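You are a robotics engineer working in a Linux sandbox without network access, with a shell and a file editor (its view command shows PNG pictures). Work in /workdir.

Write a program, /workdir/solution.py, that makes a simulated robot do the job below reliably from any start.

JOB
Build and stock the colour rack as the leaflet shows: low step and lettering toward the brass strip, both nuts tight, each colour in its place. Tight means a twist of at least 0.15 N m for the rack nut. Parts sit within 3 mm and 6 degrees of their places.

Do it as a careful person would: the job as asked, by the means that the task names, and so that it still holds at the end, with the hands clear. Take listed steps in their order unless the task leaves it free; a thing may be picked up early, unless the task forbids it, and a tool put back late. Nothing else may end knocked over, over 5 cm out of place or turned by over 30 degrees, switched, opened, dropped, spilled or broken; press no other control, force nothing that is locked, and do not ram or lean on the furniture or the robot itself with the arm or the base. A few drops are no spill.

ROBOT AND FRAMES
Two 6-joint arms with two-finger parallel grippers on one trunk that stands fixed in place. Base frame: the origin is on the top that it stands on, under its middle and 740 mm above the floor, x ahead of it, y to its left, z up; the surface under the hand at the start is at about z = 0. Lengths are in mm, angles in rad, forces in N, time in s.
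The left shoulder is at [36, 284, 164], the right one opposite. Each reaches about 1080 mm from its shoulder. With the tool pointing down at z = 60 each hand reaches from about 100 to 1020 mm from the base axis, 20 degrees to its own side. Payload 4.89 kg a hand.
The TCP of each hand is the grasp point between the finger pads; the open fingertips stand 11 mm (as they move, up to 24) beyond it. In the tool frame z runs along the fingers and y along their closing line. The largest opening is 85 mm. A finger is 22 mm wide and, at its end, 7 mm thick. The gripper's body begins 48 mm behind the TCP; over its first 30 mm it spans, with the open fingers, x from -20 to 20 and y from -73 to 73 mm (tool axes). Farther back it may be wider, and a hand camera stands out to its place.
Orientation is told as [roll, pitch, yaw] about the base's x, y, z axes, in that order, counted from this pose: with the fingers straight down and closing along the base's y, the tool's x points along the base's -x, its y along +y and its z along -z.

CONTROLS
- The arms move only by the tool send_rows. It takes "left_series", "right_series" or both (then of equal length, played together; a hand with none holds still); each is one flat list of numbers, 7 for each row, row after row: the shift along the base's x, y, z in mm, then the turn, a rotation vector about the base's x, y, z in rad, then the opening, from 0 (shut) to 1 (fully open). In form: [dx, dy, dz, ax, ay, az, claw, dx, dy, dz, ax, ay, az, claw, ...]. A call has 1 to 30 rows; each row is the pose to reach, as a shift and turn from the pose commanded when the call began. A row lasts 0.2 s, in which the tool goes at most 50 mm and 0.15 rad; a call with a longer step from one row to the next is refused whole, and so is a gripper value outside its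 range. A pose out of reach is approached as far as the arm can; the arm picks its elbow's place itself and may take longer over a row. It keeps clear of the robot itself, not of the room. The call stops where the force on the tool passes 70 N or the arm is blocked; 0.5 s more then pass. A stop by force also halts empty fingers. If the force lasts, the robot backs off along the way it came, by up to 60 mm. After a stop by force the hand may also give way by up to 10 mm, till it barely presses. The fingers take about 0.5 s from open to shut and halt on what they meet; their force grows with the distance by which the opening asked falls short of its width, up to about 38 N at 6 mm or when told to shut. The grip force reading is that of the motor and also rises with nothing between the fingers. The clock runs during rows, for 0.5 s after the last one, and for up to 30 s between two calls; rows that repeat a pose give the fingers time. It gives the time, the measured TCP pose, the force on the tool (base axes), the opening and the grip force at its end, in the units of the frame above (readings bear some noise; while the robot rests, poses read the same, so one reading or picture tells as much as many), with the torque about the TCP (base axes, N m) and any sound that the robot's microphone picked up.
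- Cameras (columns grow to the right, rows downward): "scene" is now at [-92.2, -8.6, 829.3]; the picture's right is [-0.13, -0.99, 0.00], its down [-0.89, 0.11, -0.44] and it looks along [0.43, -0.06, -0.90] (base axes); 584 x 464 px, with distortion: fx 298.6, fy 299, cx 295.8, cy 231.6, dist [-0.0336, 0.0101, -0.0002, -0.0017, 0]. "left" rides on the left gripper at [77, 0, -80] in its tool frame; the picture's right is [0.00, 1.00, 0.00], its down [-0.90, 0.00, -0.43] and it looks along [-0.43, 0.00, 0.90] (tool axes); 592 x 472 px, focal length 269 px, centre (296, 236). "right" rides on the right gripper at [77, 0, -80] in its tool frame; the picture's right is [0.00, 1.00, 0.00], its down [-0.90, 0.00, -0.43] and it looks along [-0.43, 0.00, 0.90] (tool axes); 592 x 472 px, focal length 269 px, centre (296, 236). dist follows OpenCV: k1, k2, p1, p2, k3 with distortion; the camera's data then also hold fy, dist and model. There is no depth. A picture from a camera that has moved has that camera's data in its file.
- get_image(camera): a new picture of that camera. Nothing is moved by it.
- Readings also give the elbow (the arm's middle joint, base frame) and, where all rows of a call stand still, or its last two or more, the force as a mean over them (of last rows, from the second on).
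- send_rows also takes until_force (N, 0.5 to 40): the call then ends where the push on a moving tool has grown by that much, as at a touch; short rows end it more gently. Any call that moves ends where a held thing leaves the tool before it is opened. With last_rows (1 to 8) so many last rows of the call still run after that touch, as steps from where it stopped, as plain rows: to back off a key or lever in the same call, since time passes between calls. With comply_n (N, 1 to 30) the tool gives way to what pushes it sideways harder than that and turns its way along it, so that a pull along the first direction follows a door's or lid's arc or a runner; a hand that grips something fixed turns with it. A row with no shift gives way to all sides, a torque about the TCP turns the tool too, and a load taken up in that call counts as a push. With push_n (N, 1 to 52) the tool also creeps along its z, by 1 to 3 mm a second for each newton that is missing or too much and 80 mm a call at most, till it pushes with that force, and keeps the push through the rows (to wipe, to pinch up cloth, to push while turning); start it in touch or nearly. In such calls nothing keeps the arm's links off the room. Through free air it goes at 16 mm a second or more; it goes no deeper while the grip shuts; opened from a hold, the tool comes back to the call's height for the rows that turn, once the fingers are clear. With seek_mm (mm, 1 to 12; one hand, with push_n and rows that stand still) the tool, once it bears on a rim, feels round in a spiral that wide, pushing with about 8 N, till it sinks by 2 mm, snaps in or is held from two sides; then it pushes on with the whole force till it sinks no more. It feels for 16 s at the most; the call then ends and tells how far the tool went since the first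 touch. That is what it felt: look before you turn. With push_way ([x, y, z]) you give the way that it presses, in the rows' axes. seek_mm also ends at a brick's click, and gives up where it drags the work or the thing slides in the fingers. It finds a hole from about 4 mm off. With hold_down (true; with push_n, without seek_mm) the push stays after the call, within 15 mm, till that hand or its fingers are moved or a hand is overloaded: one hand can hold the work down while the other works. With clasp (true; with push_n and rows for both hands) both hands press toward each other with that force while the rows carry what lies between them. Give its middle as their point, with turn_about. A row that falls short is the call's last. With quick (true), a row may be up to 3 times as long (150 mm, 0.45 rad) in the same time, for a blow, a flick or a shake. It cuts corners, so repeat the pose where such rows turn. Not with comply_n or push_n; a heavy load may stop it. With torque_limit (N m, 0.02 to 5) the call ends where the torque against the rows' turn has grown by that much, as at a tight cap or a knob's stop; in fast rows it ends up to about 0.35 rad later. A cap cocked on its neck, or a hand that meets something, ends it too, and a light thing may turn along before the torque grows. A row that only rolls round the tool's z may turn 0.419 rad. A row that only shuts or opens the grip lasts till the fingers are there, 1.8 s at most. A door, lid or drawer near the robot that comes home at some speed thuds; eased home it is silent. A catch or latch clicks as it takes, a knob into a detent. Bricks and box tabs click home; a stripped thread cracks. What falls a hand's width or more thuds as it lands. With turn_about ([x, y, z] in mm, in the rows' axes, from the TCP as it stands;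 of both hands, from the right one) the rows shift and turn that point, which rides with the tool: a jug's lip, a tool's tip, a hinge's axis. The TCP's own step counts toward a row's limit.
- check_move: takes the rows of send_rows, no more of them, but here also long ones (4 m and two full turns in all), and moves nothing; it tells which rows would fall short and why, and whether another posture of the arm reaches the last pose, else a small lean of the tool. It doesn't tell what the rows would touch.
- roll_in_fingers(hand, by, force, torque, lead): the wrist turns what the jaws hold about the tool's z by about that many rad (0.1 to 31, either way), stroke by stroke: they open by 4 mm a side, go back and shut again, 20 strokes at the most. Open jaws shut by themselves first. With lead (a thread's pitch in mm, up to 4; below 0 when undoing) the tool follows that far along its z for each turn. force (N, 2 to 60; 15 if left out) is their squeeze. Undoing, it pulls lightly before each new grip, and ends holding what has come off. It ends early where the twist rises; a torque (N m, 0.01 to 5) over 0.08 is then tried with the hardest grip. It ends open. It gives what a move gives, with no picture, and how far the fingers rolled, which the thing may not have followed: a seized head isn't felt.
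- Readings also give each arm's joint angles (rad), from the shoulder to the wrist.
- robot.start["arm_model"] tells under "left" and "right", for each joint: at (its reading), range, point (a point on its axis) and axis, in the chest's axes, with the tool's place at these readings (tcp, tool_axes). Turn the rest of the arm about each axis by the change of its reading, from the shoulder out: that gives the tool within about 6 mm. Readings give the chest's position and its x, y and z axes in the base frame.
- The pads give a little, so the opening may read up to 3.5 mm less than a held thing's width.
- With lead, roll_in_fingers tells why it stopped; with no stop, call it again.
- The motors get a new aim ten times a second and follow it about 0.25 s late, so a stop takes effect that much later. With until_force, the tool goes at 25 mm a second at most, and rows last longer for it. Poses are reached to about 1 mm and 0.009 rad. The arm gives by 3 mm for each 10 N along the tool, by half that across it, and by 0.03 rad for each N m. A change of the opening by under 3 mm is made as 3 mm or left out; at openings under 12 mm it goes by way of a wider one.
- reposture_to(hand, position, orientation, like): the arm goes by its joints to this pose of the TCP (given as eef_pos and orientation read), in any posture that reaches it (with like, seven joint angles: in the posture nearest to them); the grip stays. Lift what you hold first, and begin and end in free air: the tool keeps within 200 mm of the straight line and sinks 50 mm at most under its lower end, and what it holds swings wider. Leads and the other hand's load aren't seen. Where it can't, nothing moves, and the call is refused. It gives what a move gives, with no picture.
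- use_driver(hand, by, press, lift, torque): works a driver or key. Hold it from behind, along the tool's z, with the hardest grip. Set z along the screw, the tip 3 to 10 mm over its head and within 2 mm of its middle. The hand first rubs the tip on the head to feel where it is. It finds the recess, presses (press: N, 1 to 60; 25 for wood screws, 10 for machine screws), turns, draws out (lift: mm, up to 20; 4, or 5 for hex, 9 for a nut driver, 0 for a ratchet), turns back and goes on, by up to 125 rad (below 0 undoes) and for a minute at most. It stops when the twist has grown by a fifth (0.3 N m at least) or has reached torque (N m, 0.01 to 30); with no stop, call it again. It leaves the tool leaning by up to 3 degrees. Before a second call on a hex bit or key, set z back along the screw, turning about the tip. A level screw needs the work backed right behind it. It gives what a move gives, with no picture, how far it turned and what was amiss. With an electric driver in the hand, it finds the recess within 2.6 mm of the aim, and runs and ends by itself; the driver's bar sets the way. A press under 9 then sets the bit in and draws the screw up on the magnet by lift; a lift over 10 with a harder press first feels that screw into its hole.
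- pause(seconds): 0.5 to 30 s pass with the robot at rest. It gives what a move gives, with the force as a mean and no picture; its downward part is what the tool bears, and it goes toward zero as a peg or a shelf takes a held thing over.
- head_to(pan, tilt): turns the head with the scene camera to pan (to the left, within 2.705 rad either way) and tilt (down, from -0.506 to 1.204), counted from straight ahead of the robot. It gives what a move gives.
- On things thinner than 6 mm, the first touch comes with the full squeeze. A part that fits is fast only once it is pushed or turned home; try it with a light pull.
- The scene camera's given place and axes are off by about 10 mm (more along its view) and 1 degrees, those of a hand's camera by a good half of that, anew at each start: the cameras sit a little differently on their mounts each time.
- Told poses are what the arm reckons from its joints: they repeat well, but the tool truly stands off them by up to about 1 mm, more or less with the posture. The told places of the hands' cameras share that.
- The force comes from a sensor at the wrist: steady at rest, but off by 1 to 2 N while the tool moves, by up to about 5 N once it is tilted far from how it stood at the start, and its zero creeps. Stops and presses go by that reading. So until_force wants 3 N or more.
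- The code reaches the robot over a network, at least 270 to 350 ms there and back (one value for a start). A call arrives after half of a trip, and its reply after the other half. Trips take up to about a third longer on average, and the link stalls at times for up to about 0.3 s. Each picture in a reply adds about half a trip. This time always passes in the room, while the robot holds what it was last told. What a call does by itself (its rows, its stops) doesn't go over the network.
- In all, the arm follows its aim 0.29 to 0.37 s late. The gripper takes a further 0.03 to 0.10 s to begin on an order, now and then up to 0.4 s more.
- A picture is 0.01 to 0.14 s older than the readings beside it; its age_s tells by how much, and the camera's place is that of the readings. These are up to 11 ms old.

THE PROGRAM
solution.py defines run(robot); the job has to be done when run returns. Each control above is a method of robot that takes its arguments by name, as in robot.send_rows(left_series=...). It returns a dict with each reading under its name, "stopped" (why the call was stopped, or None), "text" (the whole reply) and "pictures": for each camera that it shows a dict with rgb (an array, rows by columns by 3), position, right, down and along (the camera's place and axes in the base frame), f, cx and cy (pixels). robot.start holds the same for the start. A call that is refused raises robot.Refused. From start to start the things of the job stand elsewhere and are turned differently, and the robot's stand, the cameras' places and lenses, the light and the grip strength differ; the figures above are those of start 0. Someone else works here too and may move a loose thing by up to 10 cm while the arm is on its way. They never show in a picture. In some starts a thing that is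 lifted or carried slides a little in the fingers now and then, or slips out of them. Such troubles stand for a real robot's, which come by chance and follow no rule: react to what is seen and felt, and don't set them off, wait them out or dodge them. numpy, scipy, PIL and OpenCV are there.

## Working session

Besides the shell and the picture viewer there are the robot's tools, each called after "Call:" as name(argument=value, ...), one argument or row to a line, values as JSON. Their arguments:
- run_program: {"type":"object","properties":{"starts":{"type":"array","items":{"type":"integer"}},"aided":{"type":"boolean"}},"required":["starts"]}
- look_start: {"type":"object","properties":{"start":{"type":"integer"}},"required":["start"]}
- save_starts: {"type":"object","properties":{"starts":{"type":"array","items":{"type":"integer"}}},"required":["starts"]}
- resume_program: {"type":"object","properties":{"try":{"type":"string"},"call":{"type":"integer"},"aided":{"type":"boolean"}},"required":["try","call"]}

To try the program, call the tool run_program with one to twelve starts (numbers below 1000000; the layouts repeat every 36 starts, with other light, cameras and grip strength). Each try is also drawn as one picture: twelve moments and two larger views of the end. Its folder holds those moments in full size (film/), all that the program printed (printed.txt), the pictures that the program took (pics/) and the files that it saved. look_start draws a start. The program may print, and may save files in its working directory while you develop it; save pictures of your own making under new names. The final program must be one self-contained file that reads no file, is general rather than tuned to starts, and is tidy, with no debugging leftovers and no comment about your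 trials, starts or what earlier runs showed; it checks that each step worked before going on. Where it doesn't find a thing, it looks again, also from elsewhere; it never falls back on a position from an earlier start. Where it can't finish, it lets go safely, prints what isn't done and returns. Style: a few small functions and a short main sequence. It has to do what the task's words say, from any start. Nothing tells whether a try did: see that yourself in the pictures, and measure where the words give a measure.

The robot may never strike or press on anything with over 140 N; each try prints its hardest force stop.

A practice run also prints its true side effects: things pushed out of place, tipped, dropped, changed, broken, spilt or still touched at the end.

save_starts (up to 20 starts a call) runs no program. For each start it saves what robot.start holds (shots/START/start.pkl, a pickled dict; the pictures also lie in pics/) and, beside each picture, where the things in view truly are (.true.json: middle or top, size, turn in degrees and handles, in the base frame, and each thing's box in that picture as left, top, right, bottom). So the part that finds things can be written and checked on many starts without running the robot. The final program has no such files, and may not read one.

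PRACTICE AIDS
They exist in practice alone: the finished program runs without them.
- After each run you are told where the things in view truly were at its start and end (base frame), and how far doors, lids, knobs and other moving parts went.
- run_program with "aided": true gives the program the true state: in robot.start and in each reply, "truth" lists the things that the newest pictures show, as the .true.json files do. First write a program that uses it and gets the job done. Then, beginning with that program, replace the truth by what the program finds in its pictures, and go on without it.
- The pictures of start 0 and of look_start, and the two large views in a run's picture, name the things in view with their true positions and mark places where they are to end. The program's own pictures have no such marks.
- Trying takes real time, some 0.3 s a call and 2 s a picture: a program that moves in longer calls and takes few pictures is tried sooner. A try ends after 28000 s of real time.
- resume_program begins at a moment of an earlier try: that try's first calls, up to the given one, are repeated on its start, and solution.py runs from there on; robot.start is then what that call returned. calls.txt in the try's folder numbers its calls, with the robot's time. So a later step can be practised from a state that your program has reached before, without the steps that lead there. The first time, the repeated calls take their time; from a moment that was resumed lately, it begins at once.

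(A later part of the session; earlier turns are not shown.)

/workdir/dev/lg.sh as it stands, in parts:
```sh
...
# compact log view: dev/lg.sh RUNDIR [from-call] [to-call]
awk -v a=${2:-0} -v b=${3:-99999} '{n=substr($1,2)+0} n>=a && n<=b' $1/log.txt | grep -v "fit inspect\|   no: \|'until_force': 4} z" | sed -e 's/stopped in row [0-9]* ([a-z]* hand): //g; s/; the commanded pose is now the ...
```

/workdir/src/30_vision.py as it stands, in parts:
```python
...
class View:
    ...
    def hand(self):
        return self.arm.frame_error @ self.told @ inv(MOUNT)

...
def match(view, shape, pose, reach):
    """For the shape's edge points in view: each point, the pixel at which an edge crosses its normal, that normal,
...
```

Call:
run_program(
  starts=[8,9,10,11,12,13,14,15,16,17,18,19],
  aided=true,
)

```text
start 8: the program ran to its end; ended at 1720 s after 648 calls; force stops 0; side effects: none; picture: runs/038_start8/film.png
truly, at the start (base frame, mm): marble plinth middle [406.0, -254.0, 9.0], turned -93.0 degrees; stepped side middle [335.0, -22.0, 62.0], turned -87.0 degrees; stepped side middle [338.0, -74.0, 62.0], turned -87.0 degrees; rack shelf middle [344.0, -463.0, 6.0], turned 1.0 degrees; rack shelf middle [281.0, -553.0, 6.0], turned 180.0 degrees; rack shelf middle [274.0, -693.0, 6.0], turned 6.0 degrees; back board middle [519.0, -599.0, 69.0], turned -94.0 degrees; gold glitter pot middle [177.0, -255.0, 13.0], turned -57.0 degrees; pink glitter pot middle [151.0, -192.0, 13.0], turned 87.0 degrees; silver glitter pot middle [283.0, 120.0, 13.0], turned -154.0 degrees; teal glitter pot middle [268.0, -216.0, 13.0], turned -118.0 degrees; black powder jar middle [72.0, -108.0, 21.0], turned -142.0 degrees; beige powder jar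 middle [166.0, 157.0, 21.0], turned 155.0 degrees; purple powder jar middle [522.0, 112.0, 21.0], turned 157.0 degrees; yellow powder jar middle [339.0, 94.0, 21.0], turned 109.0 degrees; red lacquer bottle middle [377.0, 167.0, 34.0], turned 97.0 degrees
truly, at the end (base frame, mm): marble plinth middle [406.0, -254.0, 9.0], turned -93.0 degrees; stepped side middle [415.0, -141.0, 64.0], turned -93.0 degrees; stepped side middle [403.0, -368.0, 64.0], turned -94.0 degrees; rack shelf middle [353.0, -252.0, 44.0], turned -93.0 degrees; rack shelf middle [400.0, -254.0, 72.0], turned -93.0 degrees; rack shelf middle [447.0, -257.0, 99.0], turned 87.0 degrees; back board middle [480.0, -259.0, 139.0], turned -93.0 degrees; gold glitter pot middle [356.0, -177.0, 56.0], turned -37.0 degrees; pink glitter pot middle [353.0, -226.0, 56.0], turned 83.0 degrees; silver glitter pot middle [351.0, -277.0, 56.0], turned -156.0 degrees; teal glitter pot middle [348.0, -326.0, 56.0], turned -121.0 degrees; black powder jar middle [403.0, -180.0, 92.0], turned 125.0 degrees; beige powder jar middle [401.0, -230.0, 92.0], turned 152.0 degrees; purple powder jar middle [398.0, -279.0, 92.0], turned -161.0 degrees; yellow powder jar middle [395.0, -329.0, 92.0], turned 106.0 degrees; red lacquer bottle middle [451.0, -182.0, 133.0], turned 95.0 degrees
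solution.py:1069: RuntimeWarning: invalid value encountered in arccos
  lean = np.arctan2(out, up) - np.arccos((UPPER_ARM ** 2 + reach ** 2 - FOREARM ** 2) / (2 * UPPER_ARM * reach))
solution.py:1071: RuntimeWarning: invalid value encountered in arccos
  bend = np.arccos((reach ** 2 - UPPER_ARM ** 2 - FOREARM ** 2) / (2 * UPPER_ARM * FOREARM))
The rack is built and stocked.

start 9: the program ran to its end; ended at 1618 s after 627 calls; force stops 0; side effects: none; picture: runs/038_start9/film.png
truly, at the start (base frame, mm): marble plinth middle [415.0, -65.0, 9.0], turned -92.0 degrees; stepped side middle [362.0, 159.0, 62.0], turned -90.0 degrees; stepped side middle [362.0, 107.0, 62.0], turned -90.0 degrees; rack shelf middle [331.0, -262.0, 6.0], turned -1.0 degrees; rack shelf middle [291.0, -329.0, 6.0], turned 2.0 degrees; rack shelf middle [343.0, -476.0, 6.0], turned -32.0 degrees; back board middle [590.0, -326.0, 69.0], turned -90.0 degrees; gold glitter pot middle [248.0, -25.0, 13.0], turned 65.0 degrees; pink glitter pot middle [237.0, -113.0, 13.0], turned -109.0 degrees; silver glitter pot middle [156.0, -125.0, 13.0], turned -74.0 degrees; teal glitter pot middle [268.0, -170.0, 13.0], turned 50.0 degrees; black powder jar middle [120.0, 267.0, 21.0], turned -15.0 degrees; beige powder jar middle [164.0, 168.0, 21.0], turned 1.0 degrees; purple powder jar middle [85.0, 23.0, 21.0], turned -144.0 degrees; yellow powder jar middle [432.0, 337.0, 21.0], turned 144.0 degrees; red lacquer bottle middle [285.0, 328.0, 34.0], turned 168.0 degrees
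truly, at the end (base frame, mm): marble plinth middle [415.0, -65.0, 9.0], turned -92.0 degrees; stepped side middle [415.0, -179.0, 64.0], turned -92.0 degrees; stepped side middle [421.0, 49.0, 64.0], turned -92.0 degrees; rack shelf middle [361.0, -64.0, 44.0], turned -91.0 degrees; rack shelf middle [408.0, -65.0, 72.0], turned -91.0 degrees; rack shelf middle [455.0, -66.0, 99.0], turned 89.0 degrees; back board middle [488.0, -67.0, 139.0], turned -92.0 degrees; gold glitter pot middle [363.0, 11.0, 56.0], turned 64.0 degrees; pink glitter pot middle [362.0, -39.0, 56.0], turned -88.0 degrees; silver glitter pot middle [360.0, -89.0, 56.0], turned -75.0 degrees; teal glitter pot middle [358.0, -139.0, 56.0], turned 48.0 degrees; black powder jar middle [409.0, 10.0, 92.0], turned -107.0 degrees; beige powder jar middle [409.0, -40.0, 92.0], turned -1.0 degrees; purple powder jar middle [406.0, -90.0, 92.0], turned 33.0 degrees; yellow powder jar middle [406.0, -140.0, 92.0], turned 142.0 degrees; red lacquer bottle middle [456.0, 9.0, 133.0], turned 166.0 degrees
solution.py:1069: RuntimeWarning: invalid value encountered in arccos
  lean = np.arctan2(out, up) - np.arccos((UPPER_ARM ** 2 + reach ** 2 - FOREARM ** 2) / (2 * UPPER_ARM * reach))
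solution.py:1071: RuntimeWarning: invalid value encountered in arccos
  bend = np.arccos((reach ** 2 - UPPER_ARM ** 2 - FOREARM ** 2) / (2 * UPPER_ARM * FOREARM))
The rack is built and stocked.

start 10: the program ran to its end; ended at 2871 s after 1195 calls; force stops 0; side effects: none; picture: runs/038_start10/film.png
truly, at the start (base frame, mm): marble plinth middle [418.0, -175.0, 9.0], turned -86.0 degrees; stepped side middle [325.0, 68.0, 62.0], turned -82.0 degrees; stepped side middle [332.0, 16.0, 62.0], turned -82.0 degrees; rack shelf middle [374.0, -368.0, 6.0], turned 0.0 degrees; rack shelf middle [338.0, -441.0, 6.0], turned -2.0 degrees; rack shelf middle [320.0, -543.0, 6.0], turned -17.0 degrees; back board middle [577.0, -455.0, 69.0], turned -92.0 degrees; gold glitter pot middle [122.0, -230.0, 13.0], turned -78.0 degrees; silver glitter pot middle [69.0, -74.0, 13.0], turned -6.0 degrees; teal glitter pot middle [271.0, -210.0, 13.0], turned 58.0 degrees; black powder jar middle [216.0, -56.0, 21.0], turned -71.0 degrees; beige powder jar middle [343.0, 251.0, 21.0], turned 99.0 degrees; purple powder jar middle [397.0, 217.0, 21.0], turned -75.0 degrees; yellow powder jar middle [463.0, 92.0, 21.0], turned 123.0 degrees; red lacquer bottle middle [122.0, 152.0, 34.0], turned -64.0 degrees; orange lacquer bottle middle [202.0, -108.0, 34.0], turned -82.0 degrees
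truly, at the end (base frame, mm): marble plinth middle [418.0, -175.0, 9.0], turned -86.0 degrees; stepped side middle [411.0, -62.0, 64.0], turned -86.0 degrees; stepped side middle [430.0, -288.0, 64.0], turned -86.0 degrees; rack shelf middle [364.0, -179.0, 44.0], turned -85.0 degrees; rack shelf middle [411.0, -176.0, 72.0], turned -85.0 degrees; rack shelf middle [458.0, -172.0, 99.0], turned -85.0 degrees; back board middle [491.0, -170.0, 139.0], turned -85.0 degrees; gold glitter pot middle [358.0, -104.0, 56.0], turned 17.0 degrees; pink glitter pot middle [362.0, -155.0, 56.0], turned -94.0 degrees; silver glitter pot middle [366.0, -204.0, 56.0], turned -94.0 degrees; teal glitter pot middle [370.0, -254.0, 56.0], turned 63.0 degrees; black powder jar middle [405.0, -102.0, 92.0], turned 59.0 degrees; beige powder jar middle [409.0, -152.0, 92.0], turned 136.0 degrees; purple powder jar middle [413.0, -201.0, 92.0], turned -71.0 degrees; yellow powder jar middle [417.0, -251.0, 92.0], turned 128.0 degrees; red lacquer bottle middle [452.0, -98.0, 133.0], turned -59.0 degrees
The shelf: the right hand did not arrive: stopped in row 13 (right hand): the held thing left the tool; the commanded pose is now the measured one.
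The back board: it does not go in.
The back board: it does not go in.
The back board: it is not where it was seen.
The beige jar: it does not go in.
The purple jar: it is not where it was seen.
The rack is built and stocked.

start 11: the program ran to its end; ended at 1612 s after 674 calls; force stops 0; side effects: none; picture: runs/038_start11/film.png
truly, at the start (base frame, mm): marble plinth middle [422.0, -56.0, 9.0], turned -90.0 degrees; stepped side middle [339.0, 181.0, 62.0], turned -90.0 degrees; stepped side middle [339.0, 129.0, 62.0], turned -90.0 degrees; rack shelf middle [351.0, -229.0, 6.0], turned 0.0 degrees; rack shelf middle [272.0, -324.0, 6.0], turned 1.0 degrees; rack shelf middle [335.0, -441.0, 6.0], turned 8.0 degrees; back board middle [607.0, -298.0, 69.0], turned -80.0 degrees; gold glitter pot middle [224.0, -92.0, 13.0], turned 0.0 degrees; pink glitter pot middle [272.0, -162.0, 13.0], turned 69.0 degrees; silver glitter pot middle [145.0, -74.0, 13.0], turned -119.0 degrees; teal glitter pot middle [205.0, -2.0, 13.0], turned 90.0 degrees; black powder jar middle [140.0, 235.0, 21.0], turned 42.0 degrees; beige powder jar middle [397.0, 325.0, 21.0], turned 120.0 degrees; purple powder jar middle [307.0, 264.0, 21.0], turned 30.0 degrees; yellow powder jar middle [189.0, 107.0, 21.0], turned 75.0 degrees; red lacquer bottle middle [236.0, 263.0, 34.0], turned -141.0 degrees
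truly, at the end (base frame, mm): marble plinth middle [423.0, -56.0, 9.0], turned -90.0 degrees; stepped side middle [426.0, -170.0, 64.0], turned -90.0 degrees; stepped side middle [425.0, 57.0, 64.0], turned -90.0 degrees; rack shelf middle [369.0, -56.0, 44.0], turned -90.0 degrees; rack shelf middle [416.0, -56.0, 72.0], turned -90.0 degrees; rack shelf middle [463.0, -56.0, 99.0], turned 90.0 degrees; back board middle [496.0, -56.0, 139.0], turned -90.0 degrees; gold glitter pot middle [368.0, 19.0, 56.0], turned 0.0 degrees; pink glitter pot middle [368.0, -31.0, 56.0], turned 69.0 degrees; silver glitter pot middle [369.0, -82.0, 56.0], turned -142.0 degrees; teal glitter pot middle [369.0, -132.0, 56.0], turned 90.0 degrees; black powder jar middle [415.0, 19.0, 92.0], turned 42.0 degrees; beige powder jar middle [415.0, -32.0, 92.0], turned 109.0 degrees; purple powder jar middle [416.0, -82.0, 92.0], turned 31.0 degrees; yellow powder jar middle [417.0, -132.0, 92.0], turned 77.0 degrees; red lacquer bottle middle [462.0, 19.0, 133.0], turned -141.0 degrees
The beige jar: it is not where it was seen.
The rack is built and stocked.

start 12: the program ran to its end; ended at 1538 s after 593 calls; force stops 0; side effects: none; picture: runs/038_start12/film.png
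truly, at the start (base frame, mm): marble plinth middle [403.0, -163.0, 9.0], turned -83.0 degrees; stepped side middle [339.0, 81.0, 62.0], turned -90.0 degrees; stepped side middle [339.0, 29.0, 62.0], turned -90.0 degrees; rack shelf middle [399.0, -364.0, 6.0], turned 3.0 degrees; rack shelf middle [333.0, -435.0, 6.0], turned 1.0 degrees; rack shelf middle [413.0, -564.0, 6.0], turned -150.0 degrees; back board middle [626.0, -391.0, 69.0], turned -78.0 degrees; gold glitter pot middle [211.0, -239.0, 13.0], turned -154.0 degrees; pink glitter pot middle [254.0, -157.0, 13.0], turned 30.0 degrees; silver glitter pot middle [234.0, 189.0, 13.0], turned -38.0 degrees; teal glitter pot middle [173.0, -142.0, 13.0], turned -60.0 degrees; black powder jar middle [90.0, -60.0, 21.0], turned 162.0 degrees; beige powder jar middle [90.0, 236.0, 21.0], turned -37.0 degrees; purple powder jar middle [317.0, 227.0, 21.0], turned -56.0 degrees; yellow powder jar middle [196.0, -12.0, 21.0], turned -165.0 degrees; red lacquer bottle middle [482.0, 132.0, 34.0], turned 106.0 degrees
truly, at the end (base frame, mm): marble plinth middle [403.0, -163.0, 9.0], turned -83.0 degrees; stepped side middle [421.0, -276.0, 64.0], turned -83.0 degrees; stepped side middle [391.0, -50.0, 64.0], turned -83.0 degrees; rack shelf middle [350.0, -170.0, 44.0], turned -82.0 degrees; rack shelf middle [396.0, -164.0, 72.0], turned -82.0 degrees; rack shelf middle [444.0, -159.0, 99.0], turned 97.0 degrees; back board middle [476.0, -154.0, 139.0], turned -83.0 degrees; gold glitter pot middle [340.0, -96.0, 56.0], turned -147.0 degrees; pink glitter pot middle [346.0, -145.0, 56.0], turned 38.0 degrees; silver glitter pot middle [353.0, -195.0, 56.0], turned -31.0 degrees; teal glitter pot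 middle [360.0, -245.0, 56.0], turned -52.0 degrees; black powder jar middle [386.0, -90.0, 92.0], turned 80.0 degrees; beige powder jar middle [393.0, -139.0, 92.0], turned -30.0 degrees; purple powder jar middle [399.0, -189.0, 92.0], turned -49.0 degrees; yellow powder jar middle [405.0, -238.0, 92.0], turned 157.0 degrees; red lacquer bottle middle [434.0, -84.0, 133.0], turned 113.0 degrees
solution.py:1069: RuntimeWarning: invalid value encountered in arccos
  lean = np.arctan2(out, up) - np.arccos((UPPER_ARM ** 2 + reach ** 2 - FOREARM ** 2) / (2 * UPPER_ARM * reach))
solution.py:1071: RuntimeWarning: invalid value encountered in arccos
  bend = np.arccos((reach ** 2 - UPPER_ARM ** 2 - FOREARM ** 2) / (2 * UPPER_ARM * FOREARM))
The rack is built and stocked.

start 13: the program ran to its end; ended at 1541 s after 583 calls; force stops 0; side effects: none; picture: runs/038_start13/film.png
truly, at the start (base frame, mm): marble plinth middle [414.0, -181.0, 9.0], turned -95.0 degrees; stepped side middle [361.0, 61.0, 62.0], turned -92.0 degrees; stepped side middle [359.0, 9.0, 62.0], turned -92.0 degrees; rack shelf middle [366.0, -362.0, 6.0], turned -1.0 degrees; rack shelf middle [365.0, -432.0, 6.0], turned -1.0 degrees; rack shelf middle [384.0, -606.0, 6.0], turned 74.0 degrees; back board middle [639.0, -406.0, 69.0], turned -59.0 degrees; gold glitter pot middle [138.0, -252.0, 13.0], turned 168.0 degrees; pink glitter pot middle [188.0, -248.0, 13.0], turned 169.0 degrees; silver glitter pot middle [248.0, -53.0, 13.0], turned -82.0 degrees; teal glitter pot middle [237.0, -151.0, 13.0], turned 136.0 degrees; black powder jar middle [115.0, 111.0, 21.0], turned 125.0 degrees; beige powder jar middle [156.0, 38.0, 21.0], turned 23.0 degrees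; purple powder jar middle [258.0, 146.0, 21.0], turned -68.0 degrees; yellow powder jar middle [209.0, 75.0, 21.0], turned -178.0 degrees; red lacquer bottle middle [384.0, 121.0, 34.0], turned 128.0 degrees
truly, at the end (base frame, mm): marble plinth middle [414.0, -181.0, 9.0], turned -95.0 degrees; stepped side middle [426.0, -67.0, 64.0], turned -95.0 degrees; stepped side middle [408.0, -295.0, 64.0], turned -95.0 degrees; rack shelf middle [360.0, -176.0, 44.0], turned 85.0 degrees; rack shelf middle [407.0, -180.0, 72.0], turned -95.0 degrees; rack shelf middle [454.0, -185.0, 99.0], turned 86.0 degrees; back board middle [487.0, -187.0, 139.0], turned -95.0 degrees; gold glitter pot middle [366.0, -102.0, 56.0], turned 163.0 degrees; pink glitter pot middle [362.0, -151.0, 56.0], turned 164.0 degrees; silver glitter pot middle [359.0, -201.0, 56.0], turned -86.0 degrees; teal glitter pot middle [354.0, -252.0, 56.0], turned 131.0 degrees; black powder jar middle [413.0, -106.0, 92.0], turned 143.0 degrees; beige powder jar middle [409.0, -155.0, 92.0], turned 41.0 degrees; purple powder jar middle [404.0, -206.0, 92.0], turned -73.0 degrees; yellow powder jar middle [401.0, -256.0, 92.0], turned 177.0 degrees; red lacquer bottle middle [459.0, -111.0, 133.0], turned 123.0 degrees
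The rack is built and stocked.

start 14: the program ran to its end; ended at 927 s after 521 calls; force stops 0; side effects: none; picture: runs/038_start14/film.png
truly, at the start (base frame, mm): marble plinth middle [367.0, -112.0, 9.0], turned -88.0 degrees; stepped side middle [258.0, 159.0, 62.0], turned -92.0 degrees; stepped side middle [256.0, 107.0, 62.0], turned -92.0 degrees; rack shelf middle [304.0, -308.0, 6.0], turned 0.0 degrees; rack shelf middle [268.0, -386.0, 6.0], turned -4.0 degrees; back board middle [576.0, -335.0, 69.0], turned -120.0 degrees; gold glitter pot middle [204.0, -53.0, 13.0], turned -94.0 degrees; pink glitter pot middle [118.0, -133.0, 13.0], turned 39.0 degrees; silver glitter pot middle [123.0, -214.0, 13.0], turned -54.0 degrees; teal glitter pot middle [195.0, 29.0, 13.0], turned -76.0 degrees; black powder jar middle [341.0, 287.0, 21.0], turned 149.0 degrees; beige powder jar middle [11.0, 217.0, 21.0], turned -151.0 degrees; purple powder jar middle [181.0, 358.0, 21.0], turned 18.0 degrees; yellow powder jar middle [178.0, 226.0, 21.0], turned -39.0 degrees; red lacquer bottle middle [381.0, 147.0, 34.0], turned -159.0 degrees; orange lacquer bottle middle [99.0, 167.0, 34.0], turned -62.0 degrees
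truly, at the end (base frame, mm): marble plinth middle [367.0, -112.0, 9.0], turned -88.0 degrees; stepped side middle [367.0, 2.0, 64.0], turned -89.0 degrees; stepped side middle [374.0, -225.0, 64.0], turned -88.0 degrees; rack shelf middle [314.0, -113.0, 44.0], turned -88.0 degrees; rack shelf middle [361.0, -112.0, 72.0], turned -88.0 degrees; rack shelf middle [408.0, -111.0, 100.0], turned 92.0 degrees; back board middle [576.0, -335.0, 69.0], turned -120.0 degrees; gold glitter pot middle [204.0, -53.0, 13.0], turned -94.0 degrees; pink glitter pot middle [118.0, -133.0, 13.0], turned 39.0 degrees; silver glitter pot middle [123.0, -214.0, 13.0], turned -54.0 degrees; teal glitter pot middle [195.0, 29.0, 13.0], turned -76.0 degrees; black powder jar middle [341.0, 287.0, 21.0], turned 149.0 degrees; beige powder jar middle [11.0, 217.0, 21.0], turned -151.0 degrees; purple powder jar middle [181.0, 358.0, 21.0], turned 18.0 degrees; yellow powder jar middle [178.0, 226.0, 21.0], turned -39.0 degrees; red lacquer bottle middle [381.0, 147.0, 34.0], turned -159.0 degrees
The nut: the right hand did not arrive: stopped in row 4 (right hand): the held thing left the tool; the commanded pose is now the measured one.
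The nut: it is out of reach.
The nut: it is out of reach.
The nut: it is out of reach.
The nut: it is out of reach.
The nut: it is out of reach.
The nut: it is out of reach.
The nut: it is out of reach.
Stopped: the rack cannot be built without the nut.
Not in the rack: nut, nut, back board, red bottle, orange bottle, green bottle, blue bottle, black jar, beige jar, purple jar, yellow jar, gold pot, pink pot, silver pot, teal pot

start 15: the program ran to its end; ended at 3502 s after 1249 calls; force stops 0; side effects: none; picture: runs/038_start15/film.png
truly, at the start (base frame, mm): marble plinth middle [412.0, -116.0, 9.0], turned -88.0 degrees; stepped side middle [355.0, 158.0, 62.0], turned -107.0 degrees; stepped side middle [339.0, 109.0, 62.0], turned -107.0 degrees; rack shelf middle [354.0, -314.0, 6.0], turned -1.0 degrees; rack shelf middle [436.0, -387.0, 6.0], turned 5.0 degrees; rack shelf middle [345.0, -476.0, 6.0], turned 5.0 degrees; back board middle [617.0, -391.0, 69.0], turned -90.0 degrees; gold glitter pot middle [223.0, -170.0, 13.0], turned 52.0 degrees; pink glitter pot middle [124.0, -158.0, 13.0], turned -63.0 degrees; silver glitter pot middle [185.0, -329.0, 13.0], turned -87.0 degrees; teal glitter pot middle [118.0, -35.0, 13.0], turned -130.0 degrees; black powder jar middle [260.0, -54.0, 21.0], turned 134.0 degrees; beige powder jar middle [197.0, 9.0, 21.0], turned 37.0 degrees; purple powder jar middle [166.0, 123.0, 21.0], turned -65.0 degrees; yellow powder jar middle [491.0, 121.0, 21.0], turned 26.0 degrees; red lacquer bottle middle [282.0, 12.0, 34.0], turned 28.0 degrees
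truly, at the end (base frame, mm): marble plinth middle [412.0, -116.0, 9.0], turned -88.0 degrees; stepped side middle [418.0, -230.0, 64.0], turned -89.0 degrees; stepped side middle [411.0, -2.0, 64.0], turned -89.0 degrees; rack shelf middle [358.0, -118.0, 44.0], turned 92.0 degrees; rack shelf middle [405.0, -116.0, 72.0], turned -88.0 degrees; rack shelf middle [452.0, -116.0, 99.0], turned -88.0 degrees; back board middle [485.0, -115.0, 139.0], turned -88.0 degrees; gold glitter pot middle [355.0, -43.0, 56.0], turned 54.0 degrees; pink glitter pot middle [357.0, -93.0, 56.0], turned -61.0 degrees; silver glitter pot middle [358.0, -142.0, 56.0], turned 50.0 degrees; teal glitter pot middle [358.0, -193.0, 56.0], turned 56.0 degrees; black powder jar middle [403.0, -41.0, 92.0], turned -118.0 degrees; beige powder jar middle [405.0, -91.0, 92.0], turned -6.0 degrees; purple powder jar middle [405.0, -142.0, 92.0], turned -64.0 degrees; yellow powder jar middle [407.0, -192.0, 92.0], turned 28.0 degrees; red lacquer bottle middle [450.0, -41.0, 133.0], turned 30.0 degrees
The side: the fingers closed to 0 mm.
The shelf: it is not where it was seen.
The black jar: the left hand did not arrive: stopped in row 4 (left hand): the held thing left the tool; the commanded pose is now the measured one.
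The teal pot: it is not where it was seen.
The rack is built and stocked.

start 16: the program ran to its end; ended at 1774 s after 732 calls; force stops 0; side effects: none; picture: runs/038_start16/film.png
truly, at the start (base frame, mm): marble plinth middle [426.0, -71.0, 9.0], turned -88.0 degrees; stepped side middle [364.0, 178.0, 62.0], turned -104.0 degrees; stepped side middle [352.0, 127.0, 62.0], turned -104.0 degrees; rack shelf middle [391.0, -511.0, 6.0], turned -173.0 degrees; rack shelf middle [252.0, -337.0, 6.0], turned -5.0 degrees; rack shelf middle [392.0, -435.0, 6.0], turned 0.0 degrees; back board middle [588.0, -325.0, 69.0], turned -104.0 degrees; gold glitter pot middle [286.0, -157.0, 13.0], turned 161.0 degrees; pink glitter pot middle [175.0, -90.0, 13.0], turned -13.0 degrees; silver glitter pot middle [170.0, 218.0, 13.0], turned -116.0 degrees; teal glitter pot middle [168.0, 109.0, 13.0], turned -21.0 degrees; black powder jar middle [208.0, 305.0, 21.0], turned -10.0 degrees; beige powder jar middle [540.0, 328.0, 21.0], turned -177.0 degrees; purple powder jar middle [293.0, 285.0, 21.0], turned 7.0 degrees; yellow powder jar middle [425.0, 335.0, 21.0], turned -157.0 degrees; red lacquer bottle middle [367.0, 385.0, 34.0], turned -95.0 degrees
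truly, at the end (base frame, mm): marble plinth middle [426.0, -71.0, 9.0], turned -88.0 degrees; stepped side middle [424.0, 42.0, 64.0], turned -88.0 degrees; stepped side middle [433.0, -185.0, 64.0], turned -88.0 degrees; rack shelf middle [466.0, -70.0, 99.0], turned -87.0 degrees; rack shelf middle [419.0, -72.0, 72.0], turned -88.0 degrees; rack shelf middle [372.0, -73.0, 44.0], turned 92.0 degrees; back board middle [499.0, -69.0, 139.0], turned -88.0 degrees; gold glitter pot middle [369.0, 2.0, 56.0], turned 164.0 degrees; pink glitter pot middle [371.0, -48.0, 56.0], turned -11.0 degrees; silver glitter pot middle [373.0, -98.0, 56.0], turned -114.0 degrees; teal glitter pot middle [375.0, -148.0, 56.0], turned -19.0 degrees; black powder jar middle [416.0, 4.0, 92.0], turned -8.0 degrees; beige powder jar middle [419.0, -47.0, 92.0], turned -153.0 degrees; purple powder jar middle [420.0, -96.0, 92.0], turned 9.0 degrees; yellow powder jar middle [422.0, -146.0, 92.0], turned -155.0 degrees; red lacquer bottle middle [462.0, 4.0, 133.0], turned -93.0 degrees
The side: it is not where it was seen.
The rack is built and stocked.

start 17: the program ran to its end; ended at 2172 s after 990 calls; force stops 0; side effects: none; picture: runs/038_start17/film.png
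truly, at the start (base frame, mm): marble plinth middle [405.0, -71.0, 9.0], turned -98.0 degrees; stepped side middle [363.0, 170.0, 62.0], turned -85.0 degrees; stepped side middle [367.0, 118.0, 62.0], turned -85.0 degrees; rack shelf middle [297.0, -270.0, 6.0], turned -2.0 degrees; rack shelf middle [353.0, -334.0, 6.0], turned 0.0 degrees; rack shelf middle [275.0, -421.0, 6.0], turned -2.0 degrees; back board middle [565.0, -350.0, 69.0], turned -94.0 degrees; gold glitter pot middle [120.0, -11.0, 13.0], turned -139.0 degrees; pink glitter pot middle [264.0, 21.0, 13.0], turned -170.0 degrees; silver glitter pot middle [168.0, -77.0, 13.0], turned -26.0 degrees; teal glitter pot middle [130.0, -181.0, 13.0], turned -80.0 degrees; black powder jar middle [44.0, 130.0, 21.0], turned 3.0 degrees; beige powder jar middle [209.0, 93.0, 21.0], turned 34.0 degrees; purple powder jar middle [235.0, 310.0, 21.0], turned 4.0 degrees; yellow powder jar middle [178.0, 178.0, 21.0], turned -111.0 degrees; red lacquer bottle middle [252.0, 251.0, 34.0], turned 0.0 degrees
truly, at the end (base frame, mm): marble plinth middle [405.0, -71.0, 9.0], turned -98.0 degrees; stepped side middle [423.0, 41.0, 64.0], turned -98.0 degrees; stepped side middle [392.0, -184.0, 64.0], turned -98.0 degrees; rack shelf middle [351.0, -64.0, 44.0], turned -98.0 degrees; rack shelf middle [398.0, -70.0, 72.0], turned -98.0 degrees; rack shelf middle [445.0, -77.0, 99.0], turned 82.0 degrees; back board middle [478.0, -82.0, 139.0], turned -98.0 degrees; gold glitter pot middle [361.0, 11.0, 56.0], turned 33.0 degrees; pink glitter pot middle [355.0, -39.0, 56.0], turned -178.0 degrees; silver glitter pot middle [348.0, -88.0, 56.0], turned -34.0 degrees; teal glitter pot middle [341.0, -138.0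, 56.0], turned -89.0 degrees; black powder jar middle [408.0, 4.0, 92.0], turned -5.0 degrees; beige powder jar middle [401.0, -46.0, 92.0], turned 26.0 degrees; purple powder jar middle [394.0, -95.0, 92.0], turned -3.0 degrees; yellow powder jar middle [388.0, -145.0, 92.0], turned -119.0 degrees; red lacquer bottle middle [455.0, -3.0, 133.0], turned -8.0 degrees
The shelf: the right hand did not arrive: stopped in row 4 (right hand): the held thing left the tool; the commanded pose is now the measured one.
The shelf: the right hand did not arrive: stopped in row 6 (right hand): the held thing left the tool; the commanded pose is now the measured one.
The shelf: the right hand did not arrive: stopped in row 4 (right hand): the held thing left the tool; the commanded pose is now the measured one.
solution.py:1069: RuntimeWarning: invalid value encountered in arccos
  lean = np.arctan2(out, up) - np.arccos((UPPER_ARM ** 2 + reach ** 2 - FOREARM ** 2) / (2 * UPPER_ARM * reach))
solution.py:1071: RuntimeWarning: invalid value encountered in arccos
  bend = np.arccos((reach ** 2 - UPPER_ARM ** 2 - FOREARM ** 2) / (2 * UPPER_ARM * FOREARM))
The teal pot: it is not where it was seen.
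The rack is built and stocked.

start 18: the program ran to its end; ended at 1339 s after 571 calls; force stops 0; side effects: none; picture: runs/038_start18/film.png
truly, at the start (base frame, mm): marble plinth middle [409.0, -160.0, 9.0], turned -85.0 degrees; stepped side middle [335.0, 86.0, 62.0], turned -84.0 degrees; stepped side middle [341.0, 34.0, 62.0], turned -84.0 degrees; rack shelf middle [388.0, -350.0, 6.0], turned -4.0 degrees; rack shelf middle [269.0, -431.0, 6.0], turned -175.0 degrees; rack shelf middle [362.0, -534.0, 6.0], turned 3.0 degrees; back board middle [651.0, -395.0, 69.0], turned -88.0 degrees; gold glitter pot middle [154.0, -19.0, 13.0], turned -130.0 degrees; pink glitter pot middle [174.0, -248.0, 13.0], turned 64.0 degrees; silver glitter pot middle [260.0, -280.0, 13.0], turned 67.0 degrees; teal glitter pot middle [109.0, -287.0, 13.0], turned -116.0 degrees; black powder jar middle [429.0, 185.0, 21.0], turned -72.0 degrees; beige powder jar middle [252.0, -109.0, 21.0], turned -80.0 degrees; purple powder jar middle [198.0, 314.0, 21.0], turned 69.0 degrees; yellow powder jar middle [143.0, 230.0, 21.0], turned -89.0 degrees; red lacquer bottle middle [359.0, 151.0, 34.0], turned 10.0 degrees
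truly, at the end (base frame, mm): marble plinth middle [409.0, -160.0, 9.0], turned -85.0 degrees; stepped side middle [402.0, -46.0, 64.0], turned -86.0 degrees; stepped side middle [421.0, -273.0, 64.0], turned -85.0 degrees; rack shelf middle [355.0, -164.0, 44.0], turned -85.0 degrees; rack shelf middle [449.0, -156.0, 100.0], turned 95.0 degrees; rack shelf middle [402.0, -160.0, 72.0], turned -85.0 degrees; back board middle [651.0, -395.0, 69.0], turned -88.0 degrees; gold glitter pot middle [154.0, -19.0, 13.0], turned -130.0 degrees; pink glitter pot middle [174.0, -248.0, 13.0], turned 64.0 degrees; silver glitter pot middle [260.0, -280.0, 13.0], turned 67.0 degrees; teal glitter pot middle [109.0, -287.0, 13.0], turned -116.0 degrees; black powder jar middle [429.0, 185.0, 21.0], turned -72.0 degrees; beige powder jar middle [252.0, -109.0, 21.0], turned -80.0 degrees; purple powder jar middle [198.0, 314.0, 21.0], turned 69.0 degrees; yellow powder jar middle [143.0, 230.0, 21.0], turned -89.0 degrees; red lacquer bottle middle [359.0, 151.0, 34.0], turned 10.0 degrees
The shelf: the right hand did not arrive: stopped in row 5 (right hand): the held thing left the tool; the commanded pose is now the measured one.
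The shelf: the right hand has no free way.
The shelf: the right hand has no free way.
The nut: it is out of reach.
The nut: it is out of reach.
The nut: it is out of reach.
The nut: it is out of reach.
The nut: it is out of reach.
The nut: it is out of reach.
The nut: it is out of reach.
The nut: it is out of reach.
Stopped: the rack cannot be built without the nut.
Not in the rack: nut, back board, red bottle, orange bottle, green bottle, blue bottle, black jar, beige jar, purple jar, yellow jar, gold pot, pink pot, silver pot, teal pot

start 19: the program ran to its end; ended at 3222 s after 846 calls; force stops 0; side effects: none; picture: runs/038_start19/film.png
truly, at the start (base frame, mm): marble plinth middle [407.0, 35.0, 9.0], turned -92.0 degrees; stepped side middle [298.0, 280.0, 62.0], turned -94.0 degrees; stepped side middle [295.0, 228.0, 62.0], turned -94.0 degrees; rack shelf middle [335.0, -189.0, 6.0], turned 19.0 degrees; rack shelf middle [342.0, -423.0, 6.0], turned -24.0 degrees; rack shelf middle [379.0, -306.0, 6.0], turned -2.0 degrees; back board middle [637.0, -193.0, 69.0], turned -117.0 degrees; gold glitter pot middle [161.0, -80.0, 13.0], turned 125.0 degrees; pink glitter pot middle [264.0, -54.0, 13.0], turned -72.0 degrees; silver glitter pot middle [217.0, 81.0, 13.0], turned 138.0 degrees; teal glitter pot middle [173.0, -14.0, 13.0], turned 117.0 degrees; black powder jar middle [140.0, 176.0, 21.0], turned 67.0 degrees; purple powder jar middle [335.0, 362.0, 21.0], turned -96.0 degrees; yellow powder jar middle [233.0, 350.0, 21.0], turned -98.0 degrees; red lacquer bottle middle [213.0, 412.0, 34.0], turned -118.0 degrees; orange lacquer bottle middle [325.0, 431.0, 34.0], turned 132.0 degrees
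truly, at the end (base frame, mm): marble plinth middle [407.0, 35.0, 9.0], turned -92.0 degrees; stepped side middle [406.0, -79.0, 64.0], turned -92.0 degrees; stepped side middle [413.0, 149.0, 64.0], turned -92.0 degrees; rack shelf middle [353.0, 37.0, 44.0], turned -92.0 degrees; rack shelf middle [447.0, 34.0, 99.0], turned 88.0 degrees; rack shelf middle [400.0, 35.0, 72.0], turned 88.0 degrees; back board middle [480.0, 33.0, 139.0], turned -92.0 degrees; gold glitter pot middle [355.0, 111.0, 56.0], turned 124.0 degrees; pink glitter pot middle [353.0, 62.0, 56.0], turned -73.0 degrees; silver glitter pot middle [352.0, 12.0, 56.0], turned 137.0 degrees; teal glitter pot middle [350.0, -38.0, 56.0], turned 70.0 degrees; black powder jar middle [402.0, 110.0, 92.0], turned 65.0 degrees; beige powder jar middle [400.0, 60.0, 92.0], turned -1.0 degrees; purple powder jar middle [399.0, 10.0, 92.0], turned -98.0 degrees; yellow powder jar middle [397.0, -40.0, 92.0], turned -122.0 degrees; red lacquer bottle middle [448.0, 109.0, 133.0], turned 128.0 degrees
The shelf: the right hand did not arrive: stopped in row 4 (right hand): the held thing left the tool; the commanded pose is now the measured one.
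The nut: it does not get tight.
The nut: it does not get tight.
solution.py:1069: RuntimeWarning: invalid value encountered in arccos
  lean = np.arctan2(out, up) - np.arccos((UPPER_ARM ** 2 + reach ** 2 - FOREARM ** 2) / (2 * UPPER_ARM * reach))
solution.py:1071: RuntimeWarning: invalid value encountered in arccos
  bend = np.arccos((reach ** 2 - UPPER_ARM ** 2 - FOREARM ** 2) / (2 * UPPER_ARM * FOREARM))
The rack is built and stocked.
```

```bash
cd /workdir; for s in 10 14 15 17 18 19; do echo "--- $s"; grep -v "   no:" runs/038_start$s/log.txt | grep -B7 "!!.*left the tool" | grep "plan \|picked\|left the tool {\|====" | sed 's/  */ /g; s/stopped in row//; s/; the commanded pose is now the measured one//' | cut -c1-190; done
```

```text
--- 10
[148 337s] plan right hand [ 374.11 -368.65 24.09 0. 0. 0.01] w 44 goal [ 364.67 -179.9 61.87 0. 0. 1.65]
[155 345s] picked, opening 44.0 F [-1.4, 0.2, 4.7]
--- 14
[348 509s] ==== part 5 nut
[351 520s] plan right hand [436.61 109.14 27.94 0. 0. 0. ] w 22.6 goal [404.17 2.66 133.79 0. 0. 0.03]
[358 528s] picked, opening 22.8 F [-0.2, 1.5, 1.7]
--- 15
[448 1439s] ==== part 12 black jar
[451 1456s] plan left hand [260.37 -53.27 41.94 0. 0. 0. ] w 30 goal [402.79 -41.59 112.62 0. 0. 0.03]
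[458 1466s] picked, opening 30.0 F [-0.2, 0.4, 0.6]
--- 17
[206 416s] ==== part 4 shelf
[303 486s] plan right hand [ 319.17 -423.63 26.11 0. 0.25 -0.03] w 44 goal [ 439.33 -121.07 120.07 0. 0.25 -1.71]
[310 495s] picked, opening 44.1 F [0.3, 0.4, 1.1]
[394 594s] plan right hand [ 284.58 -426.06 26.65 0. 0.45 -0.12] w 44 goal [444.42 -84.47 120.6 0. 0.45 -1.71]
[401 603s] picked, opening 44.1 F [0.5, 0.1, 1.6]
[434 676s] plan right hand [ 281.67 -483.14 23.74 -0. 0.92 -0.17] w 44 goal [320. -12.74 282.97 -0. -0.65 1.57]
[441 686s] picked, opening 44.1 F [1.2, -0.4, 3.4]
--- 18
[181 368s] plan right hand [ 360.88 -532.56 24.09 0. 0. 0.06] w 44 goal [ 400.9 -159.75 89.28 0. 0. -1.49]
[188 376s] picked, opening 44.1 F [0.6, 0.0, 0.0]
--- 19
[162 329s] ==== part 3 shelf
[169 357s] plan right hand [ 378.76 -305.62 24.09 0. 0. -0.03] w 44 goal [400.35 35.47 89.84 0. 0. 1.54]
[176 365s] picked, opening 44.0 F [-0.9, 0.2, 2.0]
```

```bash
cd /workdir && cat > dev/ev.sh <<'E'
#!/bin/bash
# dev/ev.sh RUNDIR from to : events only
grep -v "   no:\|fit inspect\|until_force': 4\|fit fit_l.*agree 0.[6-9]\|fit fit_l.*agree 1\|fit rack True\|fit measure\|   review\|bias jump" $1/log.txt | awk -v a=${2:-0} -v b=${3:-99999} '{n=substr($1,2)+0} n>=a && n<=b' | sed 's/  */ /g; s/stopped in row/row/; s/; the commanded pose is now the measured one//; s/(right hand): //; s/(left hand): //; s/{.hand.*0.8}//' | cut -c1-${W:-170}
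E
chmod +x dev/ev.sh; dev/ev.sh runs/038_start10 155 260; echo; dev/ev.sh runs/038_start14 358 420; echo; dev/ev.sh runs/038_start15 458 560 | head -20; echo; dev/ev.sh runs/038_start17 206 560
```

```text
[155 345s] picked, opening 44.0 F [-1.4, 0.2, 4.7]
[162 357s] send_rows {} z 265.2 F [-0.2, 0.3, -0.3] open 35.2 row 13 the held thing left the tool {'heard': 'thud'} 
[162 357s] !! travel the right hand did not arrive: row 13 the held thing left the tool
[174 377s] find black jar True (array([175.21, -95.09, 21. ]), 'tilt 1.57')
[174 377s] find shelf True (array([ 306.02, -127.15, 19.93]), 'tilt 0.16')
[187 419s] LOOKED shelf [ 305.75 -127.53 19.71] tilt 10 truth (184, [305.0, -127.0, 20.0], 129.0, 10)
[191 434s] plan right hand [ 302.68 -127.8 38.04 0.14 -0.09 -0.9 ] w 44 goal [ 364.63 -179.93 61.66 0. 0. 1.65]
[198 443s] picked, opening 44.0 F [0.1, 0.7, 0.0]
[206 456s] fit fit_held shelf right agree 0.94 [-2.7 0.16 0.77] [ 0. 0. -0.]
[206 456s] HELD 0.94 [-2.7 0.16 0.77 0. 0. -0. ]
[212 469s] lower: True calls 2 [-0.48 0.12 0.7 ] F [0.0, 0.0, 0.2]
[218 480s] seated [ 0.37 -0.44 0. 0. 0. 0.06]
[218 480s] ==== part 3 shelf
[221 489s] plan right hand [ 338.97 -441.99 24.09 0. 0. -0.04] w 44 goal [ 412.31 -175.99 89.95 0. 0. -1.49]
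[228 498s] picked, opening 44.0 F [-0.3, 0.1, 0.0]
[236 512s] fit fit_held shelf right agree 0.92 [-0.33 0.17 0.47] [-0. 2. -0.]
[238 518s] lower: True calls 2 [-0.14 0.35 0.88] F [-1.1, -0.1, 0.1]
[244 529s] seated [ 0.12 -0.49 0. 0. 0. 0.03]
[244 529s] ==== part 4 shelf
[247 537s] plan right hand [ 321.16 -543.84 24.09 0. 0. -0.3 ] w 44 goal [ 459.1 -172.38 117.99 0. 0. -1.49]
[254 545s] picked, opening 44.0 F [-3.0, 4.0, 15.7]

[358 528s] picked, opening 22.8 F [-0.2, 1.5, 1.7]
[360 532s] send_rows {} z 59.7 F [0.0, 1.5, 1.2] open 11.6 row 4 the held thing left the tool {} 
[360 532s] !! lift the right hand did not arrive: row 4 the held thing left the tool
[377 574s] find nut True (array([435.69, 123.27, 10.38]), 'tilt 1.09')
[386 594s] fit fit_loose nut left agree 0.58 [-0.02 0.16 0.42] [61. 52. 0.]
[386 594s] fit fit_level nut left agree 0.59 [-0.02 0.01 0. ] [0. 0. 2.]
[389 606s] LOOKED nut [435.7 123.69 10.56] tilt 59 truth None
[389 606s] !! plan it is out of reach
[399 627s] find nut True (array([435.83, 122.92, 10.25]), 'tilt 1.11')
[411 658s] LOOKED nut [435.68 123.82 10.41] tilt 60 truth None
[411 658s] !! plan it is out of reach

[458 1466s] picked, opening 30.0 F [-0.2, 0.4, 0.6]
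[462 1472s] send_rows {} z 132.7 F [-0.4, 0.6, 0.6] open 20.8 row 4 the held thing left the tool {} 
[462 1472s] !! travel the left hand did not arrive: row 4 the held thing left the tool
[474 1492s] find black jar True (array([260.69, -86. , 15. ]), 'tilt 1.57')
[486 1528s] LOOKED black jar [260.43 -85.51 15. ] tilt 90 truth (483, [260.0, -86.0, 15.0], -179.0, 90)
[554 1634s] plan left hand [260.58 -93.51 32.94 0. -0. -1.55] w 30 goal [473. 252.39 32.94 -0. 0. -0. ]

[206 416s] seated [-0.82 -0.63 0. 0. 0. 0.22]
[206 416s] ==== part 4 shelf
[303 486s] plan right hand [ 319.17 -423.63 26.11 0. 0.25 -0.03] w 44 goal [ 439.33 -121.07 120.07 0. 0.25 -1.71]
[310 495s] picked, opening 44.1 F [0.3, 0.4, 1.1]
[312 499s] send_rows {} z 58.5 F [0.4, 0.5, 0.3] open 35.1 row 4 the held thing left the tool {} 
[312 499s] !! lift the right hand did not arrive: row 4 the held thing left the tool
[324 520s] find teal pot True (array([ 327.99, -139.9 , 53.94]), 'tilt 0.00')
[324 520s] find shelf True (array([ 277.55, -425.19, 5.5 ]), 'tilt 0.00')
[327 535s] LOOKED shelf [ 277.55 -425.19 5.5 ] tilt 0 truth (324, [278.0, -425.0, 6.0], -7.0, 0)
[394 594s] plan right hand [ 284.58 -426.06 26.65 0. 0.45 -0.12] w 44 goal [444.42 -84.47 120.6 0. 0.45 -1.71]
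[401 603s] picked, opening 44.1 F [0.5, 0.1, 1.6]
[405 609s] send_rows {} z 262.5 F [0.6, 0.3, 1.5] open 35.9 row 6 the held thing left the tool {} 
[405 609s] !! insert the right hand did not arrive: row 6 the held thing left the tool
[417 630s] find shelf True (array([ 288.12, -484.9 , 5.5 ]), 'tilt 3.14')
[430 666s] LOOKED shelf [ 288.6 -484.35 5.5 ] tilt 180 truth (427, [289.0, -484.0, 6.0], -10.0, 180)
[434 676s] plan right hand [ 281.67 -483.14 23.74 -0. 0.92 -0.17] w 44 goal [320. -12.74 282.97 -0. -0.65 1.57]
[441 686s] picked, opening 44.1 F [1.2, -0.4, 3.4]
[445 693s] send_rows {} z 183.7 F [0.5, 0.2, 1.8] open 35.9 row 4 the held thing left the tool {} 
[445 693s] !! travel the right hand did not arrive: row 4 the held thing left the tool
[457 715s] find shelf True (array([ 289.73, -483.93, 5.5 ]), 'tilt 3.14')
[470 751s] LOOKED shelf [ 289.58 -483.97 5.5 ] tilt 180 truth (467, [290.0, -484.0, 6.0], -31.0, 180)
[473 760s] plan right hand [ 283.52 -480.39 23.74 -0. 0.92 -0.53] w 44 goal [320. -12.74 282.97 -0. -0.65 1.57]
[480 770s] picked, opening 44.1 F [0.9, -0.3, 3.1]
[489 794s] plan left hand [320.31 26.32 339.75 0.01 0.92 1.57] w 44 goal [452.27 -28.08 120.15 0. -0.65 -1.71]
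[490 794s] fit fit_held shelf left agree 0.92 [ 0.95 -0.22 1.13] [-0. -2. -0.]
[491 794s] fit home_in shelf left agree 0.92 [-0.28 0. 0.17] [0. 1. 3.]
[493 797s] fit home_in shelf left agree 0.87 [ 0.01 -0.01 -0.54] [ 1. -2. 0.]
[496 801s] fit home_in shelf left agree 0.85 [ 0.25 -0.09 0.04] [-1. 0. -1.]
[497 804s] picked, opening 44.1 F [2.0, -0.6, 0.0]
[508 830s] fit fit_held shelf left agree 0.90 [-0.14 -0.14 0.23] [-0. 6. -0.]
[516 843s] CATCH [-0.16 -0.09 25.6 ] F [1.3, -0.6, 0.5] M [0.13, 0.11, -0.26]
[517 845s] RUB [-1.26 0.41 23.1 ] F [0.9, -0.7, -0.2] M [0.13, 0.08, -0.21]
[518 847s] RUB [ 1.34 -0.49 15.7 ] F [-2.4, 0.2, 0.0] M [0.1, 0.2, -0.31]
[519 849s] RUB [-1.06 2.61 8. ] F [1.5, -1.4, 0.0] M [0.17, 0.07, -0.15]
[520 852s] RUB [-0.66 -3.09 0.9 ] F [-0.7, -0.7, -0.1] M [0.05, 0.02, -0.15]
[520 852s] lower: True calls 6 [-0.66 -3.09 0.9 ] F [-0.7, -0.7, -0.1]
[526 862s] seated [-0.63 -0.98 0. 0. 0. 0.18]
[526 862s] ==== part 5 nut
[529 874s] plan left hand [420.95 322.24 27.94 0. 0. 0.39] w 22.6 goal [460.87 35.26 132.83 0. 0. -0.15]
[536 882s] picked, opening 22.4 F [-0.1, 0.4, 0.9]
[541 891s] fit fit_held nut left agree 1.00 [-0.23 -0.04 0.39] [0. 0. 0.]
[543 896s] lower: True calls 2 [ 0.05 -0.29 4.36] F [-0.9, 0.8, 0.8]
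[545 960s] roll_in_fingers  z 135.1 F [0.1, 0.1, 0.4] open 34.4 {'fingers rolled': 18.675, 'strokes': 7} fingers rolled: 18.675 | strokes: 7
[546 1020s] roll_in_fingers  z 132.4 F [0.2, 0.9, 0.5] open 34.4 {'fingers rolled': 15.708, 'strokes': 6} fingers rolled: 15.708 | strokes: 6
[547 1054s] roll_in_fingers  z 132.0 F [0.3, 1.0, 0.5] open 34.4 the twist at the wrist rose to the torque asked for {'fingers rolled': 3.473, 'strokes': 4} fingers rolle
[550 1057s] seated [-0.27 -0.47 -0. 0. 0. -0. ]
[550 1057s] ==== part 6 nut
[558 1093s] plan right hand [147.94 246.47 27.94 0. 0. -0.39] w 22.6 goal [ 429.56 -189.73 133.32 0. 0. -0.14]
```

```bash
cd /workdir && for s in 8 9 10 11 12 13 14 15 16 17 18 19; do echo "--- $s"; grep "fit fit_held" runs/038_start$s/log.txt | python3 -c "
import sys,re
out=[]
for l in sys.stdin:
    m=re.match(r'\[(\d+) .*fit_held (.*) (left|right) agree (\S+) \[(.*)\] \[(.*)\]',l); v=[float(x) for x in m[5].split()]; r=[float(x) for x in m[6].split()]
    if max(map(abs,v))>1.2 or max(map(abs,r))>15 or float(m[4])<.6: out.append('%s %s a%s (%.1f %.1f %.1f p%d)'%(m[1],m[2],m[4],*v,r[1]))
print('; '.join(out))"; done
```

```text
--- 8
159 shelf a1.00 (-1.2 -0.1 1.6 p6); 317 back board a0.94 (-4.4 -0.0 2.2 p5); 494 beige jar a0.55 (-0.8 0.1 -0.2 p0)
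--- 9
150 shelf a0.95 (-0.5 -0.0 1.4 p3); 214 shelf a0.92 (-0.7 0.0 1.3 p4); 335 back board a0.66 (-6.0 0.0 0.9 p-6)
--- 10
206 shelf a0.94 (-2.7 0.2 0.8 p0); 349 back board a0.72 (0.6 -0.0 1.8 p-6); 385 back board a0.58 (-0.6 -0.0 -5.9 p33); 488 back board a0.68 (-1.3 -0.0 0.1 p-32); 649 back board a0.65 (1.4 -0.0 2.2 p1); 890 beige jar a0.50 (-0.5 0.0 -0.2 p0)
--- 11
207 shelf a0.93 (-1.2 -0.0 -0.0 p-46); 319 back board a0.93 (-4.2 0.0 2.4 p10)
--- 12
305 back board a0.74 (-3.2 -0.0 1.7 p8)
--- 13
297 back board a0.83 (-3.1 -0.0 1.1 p4)
--- 14
93 side a0.95 (0.5 0.0 1.4 p3); 305 shelf a0.20 (-0.1 -0.1 -0.7 p-39); 336 shelf a0.92 (-1.3 -0.1 0.9 p2)
--- 15
350 back board a0.71 (-4.2 0.0 1.1 p-2); 442 blue bottle a0.91 (-1.2 -0.0 -1.5 p0); 1230 black jar a0.55 (0.0 -0.1 0.7 p0)
--- 16
223 shelf a0.98 (-1.4 0.1 1.2 p5); 324 shelf a0.53 (-1.6 0.2 -1.2 p-142); 357 shelf a0.75 (-1.4 -0.1 1.7 p3); 434 back board a0.80 (-5.0 -0.0 2.0 p3); 583 beige jar a0.65 (-1.2 0.0 -0.3 p0)
--- 17
600 back board a0.82 (-7.3 0.0 -15.5 p-6)
--- 18
96 side a0.90 (0.4 0.0 -7.6 p-3); 315 shelf a0.95 (-0.9 -0.1 -2.6 p3); 396 shelf a0.95 (-1.1 -0.1 1.0 p-23)
--- 19
154 shelf a0.96 (-0.8 -0.0 1.2 p3); 214 shelf a0.93 (-0.6 -0.1 -4.5 p3); 246 shelf a0.90 (-0.8 -0.0 1.2 p5); 443 back board a0.77 (-6.0 -0.0 1.6 p1); 561 red bottle a0.62 (-0.4 -0.1 1.4 p0); 676 beige jar a0.57 (-0.4 -0.1 -0.0 p0)
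```

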